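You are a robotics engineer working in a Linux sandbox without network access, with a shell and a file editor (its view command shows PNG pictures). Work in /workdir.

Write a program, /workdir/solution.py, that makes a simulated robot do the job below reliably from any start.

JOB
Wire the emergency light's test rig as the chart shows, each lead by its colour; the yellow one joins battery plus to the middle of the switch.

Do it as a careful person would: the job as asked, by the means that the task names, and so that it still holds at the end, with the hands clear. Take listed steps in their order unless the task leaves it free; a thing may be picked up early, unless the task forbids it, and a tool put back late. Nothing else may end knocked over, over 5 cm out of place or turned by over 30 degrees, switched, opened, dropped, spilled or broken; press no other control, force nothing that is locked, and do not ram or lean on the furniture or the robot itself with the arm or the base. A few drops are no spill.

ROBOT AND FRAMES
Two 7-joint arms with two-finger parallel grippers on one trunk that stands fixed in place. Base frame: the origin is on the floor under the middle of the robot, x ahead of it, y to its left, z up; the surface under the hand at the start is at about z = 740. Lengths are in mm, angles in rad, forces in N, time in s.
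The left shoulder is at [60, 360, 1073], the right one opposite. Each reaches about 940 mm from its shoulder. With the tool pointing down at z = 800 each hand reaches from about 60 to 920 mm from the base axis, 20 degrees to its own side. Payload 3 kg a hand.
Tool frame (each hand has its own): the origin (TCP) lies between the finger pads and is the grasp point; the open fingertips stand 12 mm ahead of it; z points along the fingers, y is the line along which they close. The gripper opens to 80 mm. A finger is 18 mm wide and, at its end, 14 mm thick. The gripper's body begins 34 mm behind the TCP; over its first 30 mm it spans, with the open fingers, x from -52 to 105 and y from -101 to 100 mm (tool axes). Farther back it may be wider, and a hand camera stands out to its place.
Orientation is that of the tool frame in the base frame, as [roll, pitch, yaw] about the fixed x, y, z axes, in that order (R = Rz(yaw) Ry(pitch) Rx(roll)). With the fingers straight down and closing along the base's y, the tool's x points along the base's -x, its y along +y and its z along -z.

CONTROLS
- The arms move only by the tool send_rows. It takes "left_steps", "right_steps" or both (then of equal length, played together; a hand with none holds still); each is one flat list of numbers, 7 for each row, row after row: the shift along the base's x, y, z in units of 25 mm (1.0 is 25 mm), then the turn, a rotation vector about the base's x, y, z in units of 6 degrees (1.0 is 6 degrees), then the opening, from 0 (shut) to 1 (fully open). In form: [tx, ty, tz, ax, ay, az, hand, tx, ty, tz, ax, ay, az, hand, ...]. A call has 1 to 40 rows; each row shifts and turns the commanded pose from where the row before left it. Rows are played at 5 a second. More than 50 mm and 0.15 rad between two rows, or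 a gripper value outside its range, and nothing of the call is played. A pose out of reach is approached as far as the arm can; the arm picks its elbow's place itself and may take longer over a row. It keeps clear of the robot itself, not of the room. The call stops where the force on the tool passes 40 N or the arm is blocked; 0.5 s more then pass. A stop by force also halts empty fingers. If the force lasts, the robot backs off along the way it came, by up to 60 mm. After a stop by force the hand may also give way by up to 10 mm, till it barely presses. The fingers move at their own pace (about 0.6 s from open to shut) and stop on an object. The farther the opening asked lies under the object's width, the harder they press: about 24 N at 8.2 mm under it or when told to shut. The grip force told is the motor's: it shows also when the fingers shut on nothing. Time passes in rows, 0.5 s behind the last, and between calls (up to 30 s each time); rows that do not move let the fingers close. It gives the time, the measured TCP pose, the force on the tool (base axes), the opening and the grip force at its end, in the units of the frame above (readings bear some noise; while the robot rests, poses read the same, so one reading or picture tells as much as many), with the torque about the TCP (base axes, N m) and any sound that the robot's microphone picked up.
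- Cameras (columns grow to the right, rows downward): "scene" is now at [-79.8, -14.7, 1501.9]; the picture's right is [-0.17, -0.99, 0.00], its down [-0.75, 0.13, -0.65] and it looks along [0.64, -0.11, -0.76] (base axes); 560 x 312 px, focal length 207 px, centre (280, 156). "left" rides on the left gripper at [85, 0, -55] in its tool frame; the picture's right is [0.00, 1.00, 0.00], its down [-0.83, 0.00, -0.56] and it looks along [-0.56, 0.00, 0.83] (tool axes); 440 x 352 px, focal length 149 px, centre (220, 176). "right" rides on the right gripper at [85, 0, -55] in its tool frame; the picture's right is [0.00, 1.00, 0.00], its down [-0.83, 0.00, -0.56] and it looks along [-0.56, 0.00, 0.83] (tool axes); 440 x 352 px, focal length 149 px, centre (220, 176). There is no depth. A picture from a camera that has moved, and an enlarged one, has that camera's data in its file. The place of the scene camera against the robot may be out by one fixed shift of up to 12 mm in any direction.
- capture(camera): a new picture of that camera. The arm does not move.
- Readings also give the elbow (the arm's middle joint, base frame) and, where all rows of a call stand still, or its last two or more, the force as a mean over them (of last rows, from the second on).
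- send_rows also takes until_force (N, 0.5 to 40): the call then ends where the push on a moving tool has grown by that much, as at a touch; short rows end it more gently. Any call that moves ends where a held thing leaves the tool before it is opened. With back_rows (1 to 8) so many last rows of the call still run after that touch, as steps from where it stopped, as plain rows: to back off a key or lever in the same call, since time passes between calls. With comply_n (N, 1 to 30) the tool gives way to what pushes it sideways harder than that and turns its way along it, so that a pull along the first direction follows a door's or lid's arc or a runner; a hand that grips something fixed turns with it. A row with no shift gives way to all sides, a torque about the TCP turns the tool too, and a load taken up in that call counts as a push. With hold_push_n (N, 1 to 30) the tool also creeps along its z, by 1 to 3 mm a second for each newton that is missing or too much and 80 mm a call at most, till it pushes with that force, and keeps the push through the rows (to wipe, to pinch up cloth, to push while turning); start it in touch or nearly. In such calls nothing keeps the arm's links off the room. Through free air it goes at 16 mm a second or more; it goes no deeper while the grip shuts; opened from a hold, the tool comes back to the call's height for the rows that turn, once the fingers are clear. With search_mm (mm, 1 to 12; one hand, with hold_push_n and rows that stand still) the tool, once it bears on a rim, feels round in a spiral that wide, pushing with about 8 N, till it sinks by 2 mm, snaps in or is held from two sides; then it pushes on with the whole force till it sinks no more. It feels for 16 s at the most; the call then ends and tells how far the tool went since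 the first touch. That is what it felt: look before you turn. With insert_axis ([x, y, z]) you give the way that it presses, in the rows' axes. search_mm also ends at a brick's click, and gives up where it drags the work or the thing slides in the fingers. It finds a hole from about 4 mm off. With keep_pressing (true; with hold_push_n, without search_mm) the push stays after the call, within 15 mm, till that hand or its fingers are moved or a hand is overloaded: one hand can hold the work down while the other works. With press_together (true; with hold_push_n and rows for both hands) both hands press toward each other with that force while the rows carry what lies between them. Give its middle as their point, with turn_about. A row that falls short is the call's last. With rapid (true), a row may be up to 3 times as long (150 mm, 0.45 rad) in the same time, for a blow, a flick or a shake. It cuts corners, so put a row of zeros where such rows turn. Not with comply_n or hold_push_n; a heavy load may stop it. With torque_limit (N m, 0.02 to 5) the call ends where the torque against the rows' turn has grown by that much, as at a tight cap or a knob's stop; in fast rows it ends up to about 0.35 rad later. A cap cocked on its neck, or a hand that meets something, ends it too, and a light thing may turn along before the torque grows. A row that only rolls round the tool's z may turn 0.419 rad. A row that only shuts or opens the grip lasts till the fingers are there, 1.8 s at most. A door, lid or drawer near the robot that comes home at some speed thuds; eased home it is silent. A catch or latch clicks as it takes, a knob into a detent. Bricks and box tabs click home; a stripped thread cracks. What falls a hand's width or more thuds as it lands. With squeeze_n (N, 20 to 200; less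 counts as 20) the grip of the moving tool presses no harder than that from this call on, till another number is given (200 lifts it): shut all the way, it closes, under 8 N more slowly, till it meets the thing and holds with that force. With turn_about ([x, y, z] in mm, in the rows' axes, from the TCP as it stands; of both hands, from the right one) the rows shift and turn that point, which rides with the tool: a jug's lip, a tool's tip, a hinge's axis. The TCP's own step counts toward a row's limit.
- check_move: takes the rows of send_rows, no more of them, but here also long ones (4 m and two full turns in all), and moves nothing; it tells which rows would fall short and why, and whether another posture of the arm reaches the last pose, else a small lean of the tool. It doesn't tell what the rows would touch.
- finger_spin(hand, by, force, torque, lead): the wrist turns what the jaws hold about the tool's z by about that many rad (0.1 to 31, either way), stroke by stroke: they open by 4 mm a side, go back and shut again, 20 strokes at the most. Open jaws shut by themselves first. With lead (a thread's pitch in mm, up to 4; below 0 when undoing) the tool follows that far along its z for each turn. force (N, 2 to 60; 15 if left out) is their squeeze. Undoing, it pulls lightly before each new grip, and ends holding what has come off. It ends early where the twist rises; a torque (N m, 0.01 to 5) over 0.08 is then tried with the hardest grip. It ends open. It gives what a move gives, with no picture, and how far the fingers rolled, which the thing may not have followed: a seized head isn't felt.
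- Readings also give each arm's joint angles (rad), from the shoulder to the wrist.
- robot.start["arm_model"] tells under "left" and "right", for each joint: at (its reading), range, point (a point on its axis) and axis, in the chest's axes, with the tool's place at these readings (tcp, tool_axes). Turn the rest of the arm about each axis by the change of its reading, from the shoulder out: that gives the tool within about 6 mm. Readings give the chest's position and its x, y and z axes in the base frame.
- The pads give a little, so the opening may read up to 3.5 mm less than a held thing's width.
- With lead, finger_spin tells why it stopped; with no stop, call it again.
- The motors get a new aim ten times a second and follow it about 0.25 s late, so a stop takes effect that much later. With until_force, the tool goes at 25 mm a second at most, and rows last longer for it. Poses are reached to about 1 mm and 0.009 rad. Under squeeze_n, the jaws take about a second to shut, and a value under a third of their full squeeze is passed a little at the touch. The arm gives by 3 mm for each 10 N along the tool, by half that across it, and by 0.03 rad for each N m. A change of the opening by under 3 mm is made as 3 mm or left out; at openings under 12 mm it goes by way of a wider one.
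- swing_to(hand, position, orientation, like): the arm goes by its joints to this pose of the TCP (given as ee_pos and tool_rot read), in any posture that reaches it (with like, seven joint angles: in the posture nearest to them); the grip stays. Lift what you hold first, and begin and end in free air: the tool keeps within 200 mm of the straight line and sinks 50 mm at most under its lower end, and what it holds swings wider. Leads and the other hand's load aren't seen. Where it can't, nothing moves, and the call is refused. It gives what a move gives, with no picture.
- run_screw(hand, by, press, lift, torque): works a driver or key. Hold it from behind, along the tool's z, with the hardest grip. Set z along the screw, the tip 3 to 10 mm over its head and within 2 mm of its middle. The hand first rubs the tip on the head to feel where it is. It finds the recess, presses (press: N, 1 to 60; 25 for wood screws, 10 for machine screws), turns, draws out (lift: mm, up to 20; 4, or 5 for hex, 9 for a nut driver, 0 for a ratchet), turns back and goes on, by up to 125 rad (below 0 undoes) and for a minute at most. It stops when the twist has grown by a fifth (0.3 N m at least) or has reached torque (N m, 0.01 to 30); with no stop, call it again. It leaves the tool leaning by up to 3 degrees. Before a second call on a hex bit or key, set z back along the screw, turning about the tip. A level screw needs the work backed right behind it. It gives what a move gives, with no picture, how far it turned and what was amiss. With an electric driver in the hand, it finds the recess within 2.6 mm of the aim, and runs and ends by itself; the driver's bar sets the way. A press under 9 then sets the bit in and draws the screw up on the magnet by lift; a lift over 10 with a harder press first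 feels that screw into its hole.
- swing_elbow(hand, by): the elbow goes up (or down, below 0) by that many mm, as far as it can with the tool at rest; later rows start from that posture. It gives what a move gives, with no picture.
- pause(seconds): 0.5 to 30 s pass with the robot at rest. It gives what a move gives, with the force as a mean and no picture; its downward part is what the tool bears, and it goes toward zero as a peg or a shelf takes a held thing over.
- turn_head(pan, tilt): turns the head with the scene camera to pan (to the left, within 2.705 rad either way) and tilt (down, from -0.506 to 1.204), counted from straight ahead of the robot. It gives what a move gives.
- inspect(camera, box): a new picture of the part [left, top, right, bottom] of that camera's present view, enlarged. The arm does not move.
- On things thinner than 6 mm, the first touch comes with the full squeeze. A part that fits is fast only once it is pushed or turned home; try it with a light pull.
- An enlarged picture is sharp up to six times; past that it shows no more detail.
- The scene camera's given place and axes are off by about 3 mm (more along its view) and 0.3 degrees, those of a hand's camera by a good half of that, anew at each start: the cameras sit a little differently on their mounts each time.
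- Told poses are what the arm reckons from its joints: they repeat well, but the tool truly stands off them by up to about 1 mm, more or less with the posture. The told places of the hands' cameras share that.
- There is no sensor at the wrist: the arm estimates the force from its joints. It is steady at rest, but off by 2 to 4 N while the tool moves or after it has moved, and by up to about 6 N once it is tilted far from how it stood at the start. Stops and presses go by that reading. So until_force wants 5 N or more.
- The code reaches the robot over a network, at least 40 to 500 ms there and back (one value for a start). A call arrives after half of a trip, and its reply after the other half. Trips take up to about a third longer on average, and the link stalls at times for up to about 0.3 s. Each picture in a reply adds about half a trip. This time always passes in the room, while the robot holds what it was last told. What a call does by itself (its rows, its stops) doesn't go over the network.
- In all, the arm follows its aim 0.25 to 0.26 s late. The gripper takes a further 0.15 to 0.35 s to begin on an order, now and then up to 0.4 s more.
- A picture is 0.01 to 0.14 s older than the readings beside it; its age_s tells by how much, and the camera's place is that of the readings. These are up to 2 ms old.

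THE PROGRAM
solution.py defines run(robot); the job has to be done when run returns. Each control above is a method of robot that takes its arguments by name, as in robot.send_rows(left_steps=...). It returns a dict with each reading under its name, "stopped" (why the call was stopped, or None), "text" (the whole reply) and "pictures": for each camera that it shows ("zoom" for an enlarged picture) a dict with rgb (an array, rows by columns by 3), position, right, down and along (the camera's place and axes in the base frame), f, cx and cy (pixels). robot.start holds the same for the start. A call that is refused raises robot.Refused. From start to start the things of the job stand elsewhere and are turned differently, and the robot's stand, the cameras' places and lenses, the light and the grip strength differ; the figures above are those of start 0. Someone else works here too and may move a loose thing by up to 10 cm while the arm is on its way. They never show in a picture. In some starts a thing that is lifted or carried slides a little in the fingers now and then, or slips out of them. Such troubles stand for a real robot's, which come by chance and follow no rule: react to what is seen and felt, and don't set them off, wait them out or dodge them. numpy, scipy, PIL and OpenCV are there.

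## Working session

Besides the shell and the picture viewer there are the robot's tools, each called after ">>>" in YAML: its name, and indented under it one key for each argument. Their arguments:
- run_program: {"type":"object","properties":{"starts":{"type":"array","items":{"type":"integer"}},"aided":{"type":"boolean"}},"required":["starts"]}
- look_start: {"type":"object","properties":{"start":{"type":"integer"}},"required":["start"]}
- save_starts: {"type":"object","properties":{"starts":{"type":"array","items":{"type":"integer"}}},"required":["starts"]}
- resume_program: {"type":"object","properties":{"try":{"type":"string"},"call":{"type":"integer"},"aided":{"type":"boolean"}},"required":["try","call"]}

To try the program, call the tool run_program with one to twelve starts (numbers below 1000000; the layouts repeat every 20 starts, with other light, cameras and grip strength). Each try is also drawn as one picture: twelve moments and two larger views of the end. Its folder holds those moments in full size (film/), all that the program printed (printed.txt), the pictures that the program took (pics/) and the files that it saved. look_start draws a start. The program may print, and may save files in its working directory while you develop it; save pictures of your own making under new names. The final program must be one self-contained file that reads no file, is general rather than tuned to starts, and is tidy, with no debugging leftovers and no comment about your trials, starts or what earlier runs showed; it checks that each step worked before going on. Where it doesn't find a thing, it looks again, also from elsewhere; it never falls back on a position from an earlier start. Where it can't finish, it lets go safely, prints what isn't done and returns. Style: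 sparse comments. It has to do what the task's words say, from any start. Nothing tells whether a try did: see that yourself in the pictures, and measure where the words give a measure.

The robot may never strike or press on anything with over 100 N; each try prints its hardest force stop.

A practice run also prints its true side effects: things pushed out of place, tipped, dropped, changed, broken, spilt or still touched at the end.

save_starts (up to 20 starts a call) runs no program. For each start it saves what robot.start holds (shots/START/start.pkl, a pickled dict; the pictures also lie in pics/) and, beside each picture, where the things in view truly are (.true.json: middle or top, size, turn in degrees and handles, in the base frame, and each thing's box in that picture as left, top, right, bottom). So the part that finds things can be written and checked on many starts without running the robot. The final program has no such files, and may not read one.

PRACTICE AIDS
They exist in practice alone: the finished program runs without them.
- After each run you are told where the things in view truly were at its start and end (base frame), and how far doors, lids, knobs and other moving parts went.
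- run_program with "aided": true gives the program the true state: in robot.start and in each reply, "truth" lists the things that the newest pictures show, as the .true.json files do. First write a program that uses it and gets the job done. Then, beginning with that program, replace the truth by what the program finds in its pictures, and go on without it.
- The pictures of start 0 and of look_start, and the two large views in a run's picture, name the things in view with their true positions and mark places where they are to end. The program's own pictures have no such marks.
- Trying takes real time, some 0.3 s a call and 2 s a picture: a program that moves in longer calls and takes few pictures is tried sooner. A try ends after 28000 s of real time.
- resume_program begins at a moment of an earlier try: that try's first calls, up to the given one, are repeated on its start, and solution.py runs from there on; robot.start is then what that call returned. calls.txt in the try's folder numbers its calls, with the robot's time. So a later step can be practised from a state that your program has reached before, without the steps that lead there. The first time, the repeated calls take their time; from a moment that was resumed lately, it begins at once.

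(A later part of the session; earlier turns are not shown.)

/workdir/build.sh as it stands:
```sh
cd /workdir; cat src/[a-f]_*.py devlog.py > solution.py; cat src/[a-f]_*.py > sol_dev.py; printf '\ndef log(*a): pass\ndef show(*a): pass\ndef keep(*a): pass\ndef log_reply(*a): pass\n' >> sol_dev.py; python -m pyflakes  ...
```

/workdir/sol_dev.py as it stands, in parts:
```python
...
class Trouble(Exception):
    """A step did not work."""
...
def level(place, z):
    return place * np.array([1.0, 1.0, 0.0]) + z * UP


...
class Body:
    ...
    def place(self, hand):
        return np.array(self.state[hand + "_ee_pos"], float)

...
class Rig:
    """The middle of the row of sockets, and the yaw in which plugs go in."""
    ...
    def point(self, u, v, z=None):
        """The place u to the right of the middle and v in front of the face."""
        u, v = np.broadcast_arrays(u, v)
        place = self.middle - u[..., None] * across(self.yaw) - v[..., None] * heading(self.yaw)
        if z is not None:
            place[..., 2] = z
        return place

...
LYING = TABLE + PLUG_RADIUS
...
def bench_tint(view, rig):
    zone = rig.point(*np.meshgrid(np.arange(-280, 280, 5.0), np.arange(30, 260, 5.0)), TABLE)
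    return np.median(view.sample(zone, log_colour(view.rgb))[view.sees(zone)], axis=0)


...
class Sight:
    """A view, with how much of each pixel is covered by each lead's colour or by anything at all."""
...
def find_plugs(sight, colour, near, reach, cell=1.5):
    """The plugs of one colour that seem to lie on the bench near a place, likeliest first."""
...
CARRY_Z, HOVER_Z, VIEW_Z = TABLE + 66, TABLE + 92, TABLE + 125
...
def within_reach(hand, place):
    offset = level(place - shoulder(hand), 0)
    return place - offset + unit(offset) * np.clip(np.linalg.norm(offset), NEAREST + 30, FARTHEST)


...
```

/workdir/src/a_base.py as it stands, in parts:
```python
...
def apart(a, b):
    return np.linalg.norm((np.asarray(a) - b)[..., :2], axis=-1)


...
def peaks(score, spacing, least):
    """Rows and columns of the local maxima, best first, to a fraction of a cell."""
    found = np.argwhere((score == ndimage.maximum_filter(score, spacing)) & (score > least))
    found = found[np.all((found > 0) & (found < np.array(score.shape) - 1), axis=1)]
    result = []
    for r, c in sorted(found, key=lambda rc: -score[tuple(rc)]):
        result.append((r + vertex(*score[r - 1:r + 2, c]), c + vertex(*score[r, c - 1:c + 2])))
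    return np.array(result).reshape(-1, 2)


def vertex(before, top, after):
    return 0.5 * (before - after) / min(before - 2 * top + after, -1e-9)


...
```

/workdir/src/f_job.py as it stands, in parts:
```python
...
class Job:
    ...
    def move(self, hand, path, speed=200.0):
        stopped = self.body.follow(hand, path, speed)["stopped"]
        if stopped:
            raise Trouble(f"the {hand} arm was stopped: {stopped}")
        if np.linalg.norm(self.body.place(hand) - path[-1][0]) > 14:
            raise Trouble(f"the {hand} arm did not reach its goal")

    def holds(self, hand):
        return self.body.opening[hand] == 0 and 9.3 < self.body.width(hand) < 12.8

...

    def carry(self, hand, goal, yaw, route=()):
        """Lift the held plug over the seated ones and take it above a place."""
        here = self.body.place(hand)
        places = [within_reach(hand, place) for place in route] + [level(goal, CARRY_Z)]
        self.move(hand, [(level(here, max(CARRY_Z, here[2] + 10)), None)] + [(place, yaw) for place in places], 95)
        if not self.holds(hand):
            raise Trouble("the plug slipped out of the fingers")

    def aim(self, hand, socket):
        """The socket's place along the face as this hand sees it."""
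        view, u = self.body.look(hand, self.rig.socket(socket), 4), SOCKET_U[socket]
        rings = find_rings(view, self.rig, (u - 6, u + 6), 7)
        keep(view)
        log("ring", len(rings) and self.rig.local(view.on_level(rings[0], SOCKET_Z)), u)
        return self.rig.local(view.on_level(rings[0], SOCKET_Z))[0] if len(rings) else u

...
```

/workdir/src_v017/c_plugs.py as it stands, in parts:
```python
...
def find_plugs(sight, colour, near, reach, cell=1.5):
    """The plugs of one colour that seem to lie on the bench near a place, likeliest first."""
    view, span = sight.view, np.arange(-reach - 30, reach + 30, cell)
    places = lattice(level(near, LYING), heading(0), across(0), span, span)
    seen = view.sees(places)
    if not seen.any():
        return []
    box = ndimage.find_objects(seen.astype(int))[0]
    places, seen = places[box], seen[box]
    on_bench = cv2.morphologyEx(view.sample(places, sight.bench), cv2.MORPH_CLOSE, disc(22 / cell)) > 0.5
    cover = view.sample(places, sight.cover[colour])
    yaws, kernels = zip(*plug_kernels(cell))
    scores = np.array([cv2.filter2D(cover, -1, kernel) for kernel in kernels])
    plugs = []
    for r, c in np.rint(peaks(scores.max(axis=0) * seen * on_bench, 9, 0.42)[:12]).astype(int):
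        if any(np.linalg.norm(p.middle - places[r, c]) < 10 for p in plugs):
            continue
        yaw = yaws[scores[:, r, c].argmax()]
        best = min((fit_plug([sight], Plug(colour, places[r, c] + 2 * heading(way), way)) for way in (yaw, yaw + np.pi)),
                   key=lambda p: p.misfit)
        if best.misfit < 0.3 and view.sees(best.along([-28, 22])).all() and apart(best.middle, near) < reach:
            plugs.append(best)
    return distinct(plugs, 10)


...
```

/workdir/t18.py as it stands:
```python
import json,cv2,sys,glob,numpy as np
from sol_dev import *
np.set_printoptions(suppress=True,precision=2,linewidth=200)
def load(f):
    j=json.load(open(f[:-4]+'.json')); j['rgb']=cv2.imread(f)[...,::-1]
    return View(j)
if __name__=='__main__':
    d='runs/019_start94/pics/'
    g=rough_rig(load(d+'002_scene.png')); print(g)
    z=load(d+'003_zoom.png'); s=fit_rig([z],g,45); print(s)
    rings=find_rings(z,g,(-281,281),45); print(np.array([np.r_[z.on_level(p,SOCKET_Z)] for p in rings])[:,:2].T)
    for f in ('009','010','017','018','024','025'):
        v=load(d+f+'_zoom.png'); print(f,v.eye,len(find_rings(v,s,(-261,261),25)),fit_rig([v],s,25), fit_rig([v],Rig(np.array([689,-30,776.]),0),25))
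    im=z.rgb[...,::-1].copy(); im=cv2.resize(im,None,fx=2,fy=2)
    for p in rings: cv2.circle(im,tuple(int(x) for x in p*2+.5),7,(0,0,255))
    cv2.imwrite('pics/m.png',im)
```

```bash
cd /workdir && grep "==\|TROU" runs/02[345]*/log.txt; python - <<'E'
import cv2,numpy as np,glob
rows=[]
for d in sorted(glob.glob('runs/02[345]*/')):
    L=open(d+'log.txt').read().split('\n')
    n=[l.split()[1] for l in L if 'pic s' in l]
    n=n[-8:-2]+n[-1:]
    rows.append(np.hstack([cv2.resize(cv2.imread(d+k+'.jpg')[:,:560][:312],(560,312))[:,60:460] for k in n]))
cv2.imwrite('pics/m.png',cv2.resize(np.vstack(rows),None,fx=.7,fy=.7,interpolation=cv2.INTER_AREA))
E
```

```text
runs/023_start87/log.txt:== 46.6 red 0 [array([-150.36,  156.49,    0.23]), array([-103.62,  145.45,    0.22])]
runs/023_start87/log.txt:== 90.0 red 99 [array([-190.33,  207.28,    1.97])]
runs/024_start95/log.txt:== 127.8 red 0 [array([-71.92,  69.37,   0.39]), array([-27.67,  50.56,   0.4 ])]
runs/024_start95/log.txt:== 168.0 red 99 [array([-168.25,  191.78,   -1.81])]
runs/025_start97/log.txt:== 44.3 red 0 [array([-262.81,  142.99,   -0.25]), array([-216.09,  154.38,   -0.25])]
runs/025_start97/log.txt:== 87.3 red 99 [array([-152.84,  199.1 ,   -2.13])]
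```

View /workdir/pics/m.png

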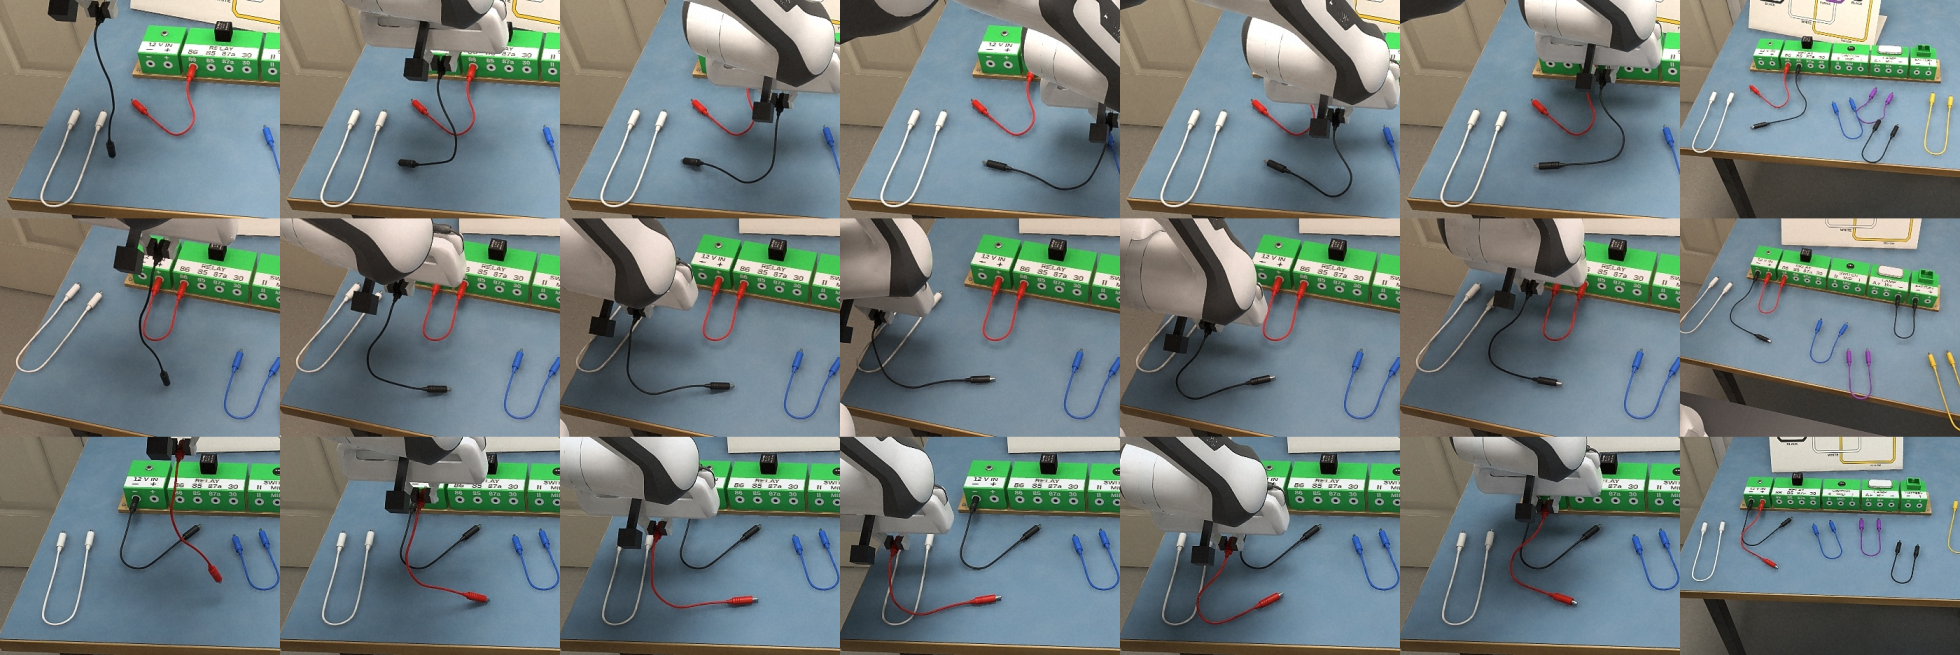

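```bash
cd /workdir && python - <<'E'
p='src/f_job.py'; s=open(p).read()
a=s.index('    def carry(self'); b=s.index('    def aim(self')
s=s[:a]+'''    def carry(self, hand, goal, yaw, route=()):
        """Lift the held plug over the seated ones and take it above a place, with stops at which the cable settles."""
        here = self.body.place(hand)
        places = [within_reach(hand, place) for place in route] + [level(goal, CARRY_Z)]
        for leg in [(level(here, max(CARRY_Z, here[2] + 10)), None)] + [(place, yaw) for place in places]:
            self.move(hand, [leg], 95)
            if not self.holds(hand):
                raise Trouble("the plug slipped out of the fingers")

'''+s[b:]
open(p,'w').write(s)
E
sh build.sh; cat > t20.py <<'E'
from t18 import *
d='runs/019_start90/'
print(sorted(glob.glob(d+'pics/21*png')), open(d+'log.txt').readline())
im=cv2.imread(d+'s055.jpg'); im2=cv2.imread(d+'s058.jpg'); cv2.imwrite('pics/m.png',np.vstack([im,im2]))
E
python t20.py
```

```text
['runs/019_start90/pics/212_zoom.png', 'runs/019_start90/pics/217_zoom.png', 'runs/019_start90/pics/219_zoom.png'] fits [588.58 119.58 776.  ] {'scene': array([0., 0., 0.]), 'right': array([-1.17,  0.98,  0.84]), 'left': array([ 1.16, -4.06, -3.49])}
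```

View /workdir/pics/m.png

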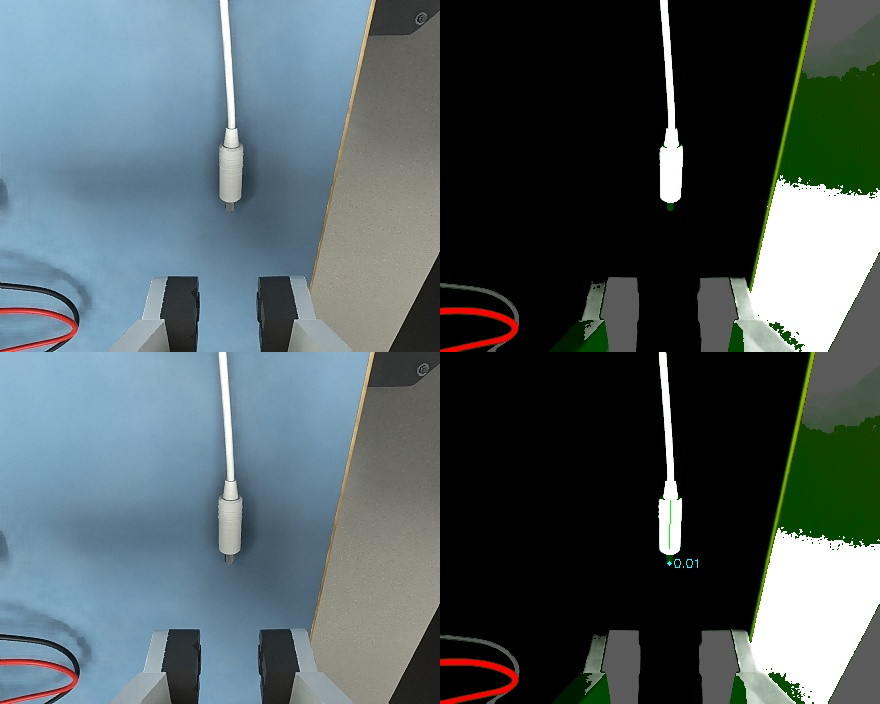

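```bash
cd /workdir && cat > t20.py <<'E'
from t18 import *
d='runs/019_start90/'
rig=Rig(np.array([588.58,119.58,776]),0.)
fs=sorted(glob.glob(d+'pics/*_zoom.png'))
print([f[-12:-9] for f in fs])
for h in sorted(glob.glob(d+'pics/0*_left.png')+glob.glob(d+'pics/0*_right.png')): print(h[-14:], bench_tint(load(h),rig))
E
python t20.py
```

```text
['003', '005', '007', '009', '010', '013', '016', '018', '025', '032', '035', '037', '044', '051', '054', '056', '064', '070', '073', '075', '083', '089', '092', '094', '103', '111', '114', '116', '123', '129', '131', '133', '143', '149', '152', '154', '161', '168', '170', '172', '179', '184', '187', '189', '195', '201', '203', '205', '212', '217', '219', '222', '228', '234', '236', '238', '246', '251', '253', '255', '258', '260', '262', '268', '274', '275']
s/000_left.png [ 5.12 -0.37  0.05]
/000_right.png [ 5.02 -0.38  0.01]
s/006_left.png [ 4.96 -0.37  0.05]
/008_right.png [ 4.82 -0.38  0.01]
```

```bash
cd /workdir && cat > t20.py <<'E'
from t18 import *
import sol_dev
d='runs/019_start90/'
rig=Rig(np.array([588.58,119.58,776]),0.)
fs=sorted(glob.glob(d+'pics/*_zoom.png'))
ref=cv2.imread(d+'s055.jpg')[:,:440].astype(float)
f=min((np.abs(cv2.imread(f)-ref).mean(),f) for f in fs if cv2.imread(f).shape==ref.shape); print(f)
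v=load(f[1]); 
for hand,sh in (('006_left',[1.16,-4.06,-3.49]),('008_right',[-1.17,.98,.84])):
    s=Sight(v,bench_tint(load(d+f'pics/{hand}.png'),rig))
    pf=sol_dev.fit_plug
    def ff(*a,**k):
        r=pf(*a,**k); print('   ',a[1].middle,round(a[1].yaw,2),'->',r.middle,round(r.yaw,2),round(r.misfit,3)); return r
    sol_dev.fit_plug=ff
    print(find_plugs(s,'white',rig.point(-76.3,227.9,LYING),35)); sol_dev.fit_plug=pf
E
python t20.py
```

```text
(np.float64(1.0731813877410468), 'runs/019_start90/pics/255_zoom.png')
    [357.18 200.38 746.  ] 1.57 -> [356.77 196.52 746.  ] 1.56 0.043
    [357.18 196.38 746.  ] 4.71 -> [356.69 194.61 746.  ] -1.59 0.2
[Plug(colour='white', middle=array([356.77, 196.52, 746.  ]), yaw=np.float64(1.5588517574561394), pitch=0.0, misfit=np.float64(0.04330155852242685))]
    [357.18 200.38 746.  ] 1.57 -> [356.76 196.46 746.  ] 1.56 0.04
    [357.18 196.38 746.  ] 4.71 -> [356.69 194.6  746.  ] -1.59 0.199
[Plug(colour='white', middle=array([356.76, 196.46, 746.  ]), yaw=np.float64(1.5587216463585367), pitch=0.0, misfit=np.float64(0.04000078869639064))]
```

```bash
cd /workdir && cat > t20.py <<'E'
from t18 import *
import sol_dev
d='runs/019_start90/'
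rig=Rig(np.array([588.58,119.58,776]),0.)
rng=np.random.default_rng(0)
for f in ('251','253','255','258','260'):
    v=load(d+f'pics/{f}_zoom.png'); print(f,v.eye,v.size,[round(np.abs(v.rgb[...,::-1]-cv2.imread(d+k+'.jpg')[:,:440].astype(float)).mean(),1) for k in ('s054','s055','s057','s058')] if v.size[0]==440 else '')
v=load(d+'pics/255_zoom.png')
s=Sight(v,bench_tint(load(d+f'pics/008_right.png'),rig))
bad=0
for k in range(150):
    near=rig.point(-76.3,227.9,LYING)+[*rng.normal(0,2,2),0]
    r=find_plugs(s,'white',near,35)
    if not r or r[0].misfit>0.1: bad+=1; print(near,r)
print(bad)
E
python t20.py
```

```text
251 [ -87.5   18.7 1493.7] [560 312] 
253 [415.8 171.4 918.8] [440 352] [np.float64(1.0), np.float64(25.7), np.float64(5.0), np.float64(26.9)]
255 [360.4 114.8 886.1] [440 352] [np.float64(25.8), np.float64(1.1), np.float64(25.2), np.float64(5.6)]
258 [ -87.1   18.7 1493.8] [560 312] 
260 [416.8 170.5 918.7] [440 352] [np.float64(5.0), np.float64(25.1), np.float64(1.0), np.float64(25.8)]
[358.19 194.42 746.  ] []
[359.35 196.58 746.  ] []
[358.66 195.46 746.  ] []
[358.16 198.91 746.  ] []
[358.1  196.67 746.  ] []
[358.31 194.56 746.  ] []
[359.36 197.75 746.  ] []
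[358.12 197.14 746.  ] []
[359.17 199.26 746.  ] []
[358.   193.08 746.  ] []
[359.25 197.12 746.  ] []
[357.83 196.4  746.  ] []
[358.59 196.42 746.  ] []
[359.07 198.04 746.  ] []
[358.98 194.86 746.  ] []
[358.11 194.71 746.  ] []
[359.11 197.04 746.  ] []
[358.94 202.01 746.  ] []
[358.17 193.52 746.  ] []
[359.34 196.21 746.  ] []
[359.02 200.57 746.  ] []
[359.27 194.97 746.  ] []
[358.55 195.19 746.  ] []
[359.12 193.21 746.  ] []
[358.73 195.84 746.  ] []
[358.11 198.72 746.  ] []
[358.54 193.87 746.  ] []
[358.34 193.01 746.  ] []
[358.76 197.   746.  ] []
[358.16 197.55 746.  ] []
30
```

```bash
cd /workdir && cat > t20.py <<'E'
from t18 import *
import sol_dev
d='runs/019_start90/'
rig=Rig(np.array([588.58,119.58,776]),0.)
v=load(d+'pics/255_zoom.png')
s=Sight(v,bench_tint(load(d+f'pics/008_right.png'),rig))
pk=sol_dev.peaks
def p2(score,*a):
    r=pk(score,*a); print(score.shape,r[:14].T,score.max()); cv2.imwrite('pics/m.png',cv2.resize(np.clip(score*255,0,255).astype(np.uint8),None,fx=4,fy=4,interpolation=0)); return r
sol_dev.peaks=p2
pf=sol_dev.fit_plug
def ff(*a,**k):
    r=pf(*a,**k); print('   ',a[1].middle,round(a[1].yaw,2),'->',r.middle,round(r.yaw,2),round(r.misfit,3)); return r
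sol_dev.fit_plug=ff
print(find_plugs(s,'white',np.array([358.5,195.2,746]),35))
E
python t20.py
```

```text
(87, 87) [[ 0.5   0.5   0.5   0.5   0.5   0.5   0.5   0.5   0.5   0.5   0.5   0.5   0.5  42.11]
 [73.5  74.   75.   76.   77.   78.   79.   80.   81.   82.   83.   84.   85.   44.5 ]] 1.0
    [293.5 241.7 746. ] 1.57 -> [292.19 243.64 746.  ] 1.53 0.543
    [293.5 237.7 746. ] 4.71 -> [291.64 240.42 746.  ] -1.7 0.459
    [293.5 243.2 746. ] 1.57 -> [292.25 244.23 746.  ] 1.53 0.545
    [293.5 239.2 746. ] 4.71 -> [291.1  240.36 746.  ] -1.77 0.477
    [293.5 244.7 746. ] 1.57 -> [292.7  245.32 746.  ] 1.55 0.537
    [293.5 240.7 746. ] 4.71 -> [291.04 241.51 746.  ] -1.73 0.485
    [293.5 246.2 746. ] 1.57 -> [292.66 246.45 746.  ] 1.55 0.544
    [293.5 242.2 746. ] 4.71 -> [291.51 242.93 746.  ] -1.72 0.49
    [293.5 247.7 746. ] 1.57 -> [293.47 247.65 746.  ] 1.57 0.526
    [293.5 243.7 746. ] 4.71 -> [292.16 244.57 746.  ] -1.69 0.487
    [293.5 249.2 746. ] 1.57 -> [292.69 249.15 746.  ] 1.55 0.544
    [293.5 245.2 746. ] 4.71 -> [291.72 246.24 746.  ] -1.69 0.501
    [293.5 250.7 746. ] 1.57 -> [293.47 250.54 746.  ] 1.57 0.528
    [293.5 246.7 746. ] 4.71 -> [292.22 247.34 746.  ] -1.63 0.509
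    [293.5 252.2 746. ] 1.57 -> [293.47 251.99 746.  ] 1.57 0.529
    [293.5 248.2 746. ] 4.71 -> [292.23 249.03 746.  ] -1.63 0.521
    [293.5 253.7 746. ] 1.57 -> [293.47 253.37 746.  ] 1.57 0.53
    [293.5 249.7 746. ] 4.71 -> [292.12 251.02 746.  ] -1.72 0.53
    [293.5 255.2 746. ] 1.57 -> [293.48 254.83 746.  ] 1.57 0.532
    [293.5 251.2 746. ] 4.71 -> [291.16 251.7  746.  ] -1.76 0.561
    [293.5 256.7 746. ] 1.57 -> [293.48 256.32 746.  ] 1.57 0.533
    [293.5 252.7 746. ] 4.71 -> [291.19 253.19 746.  ] -1.75 0.571
    [293.5 258.2 746. ] 1.57 -> [293.48 258.06 746.  ] 1.57 0.534
    [293.5 254.2 746. ] 4.71 -> [291.82 255.34 746.  ] -1.66 0.574
[]
```

```bash
cd /workdir && python - <<'E'
p='src/a_base.py'; s=open(p).read()
old='''    for r, c in sorted(found, key=lambda rc: -score[tuple(rc)]):
        result.append((r + vertex(*score[r - 1:r + 2, c]), c + vertex(*score[r, c - 1:c + 2])))
'''
new='''    for r, c in sorted(found, key=lambda rc: -score[tuple(rc)]):
        if all(np.hypot(r - row, c - column) > spacing / 2 for row, column in result):
            result.append((r + vertex(*score[r - 1:r + 2, c]), c + vertex(*score[r, c - 1:c + 2])))
'''
assert old in s; s=s.replace(old,new); open(p,'w').write(s)
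p='src/c_plugs.py'; s=open(p).read()
old='''    for r, c in np.rint(peaks(scores.max(axis=0) * seen * on_bench, 9, 0.42)[:12]).astype(int):
'''
new='''    allowed = seen & on_bench & (apart(places, near) < reach + 8)
    for r, c in np.rint(peaks(scores.max(axis=0) * allowed, 9, 0.42)[:14]).astype(int):
'''
assert old in s; s=s.replace(old,new); open(p,'w').write(s)
E
sh build.sh; python t20.py | tail -3; python multi.py 6 0.8 019_start92:116:117:all; grep -v pic runs/019_start92/log.txt | grep -A9 "== 116.3" | cut -c1-130
```

```text
    [356.5 198.2 746. ] 1.57 -> [356.75 196.46 746.  ] 1.56 0.04
    [356.5 194.2 746. ] 4.71 -> [356.71 194.53 746.  ] -1.58 0.192
[Plug(colour='white', middle=array([356.75, 196.46, 746.  ]), yaw=np.float64(1.5606711564124467), pitch=0.0, misfit=np.float64(0.03977994199242476))]
== 116.3 black 3 [-149.73  191.53] yaw -1.8 
plug [-148.69  188.58] 745.46 yaw -1.79 pitch -0.05 misfit 0.05
grasp left [450.68 121.61 754.2 ] -1.79 rev False direct True cost 31.8 op 24.0 entry 0
down [450.7 121.7 754.8] [-0.5  0.2  0.4] 23.8
shut [450.7 121.7 754.7] [-0.4  0.   0.5] 10.8
ring [-125.85   -0.1 ] -126.0
push [-125.32   17.43] -2.9 28.09 8.7 11.0 [-13.   -0.2  -0.7]
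trouble the plug did not go into relay 85
set down [-110.   85.] 10.5 [ 9.8  2.4 24.8]
eased 10.4 [ 6.4  0.  11.6]
```

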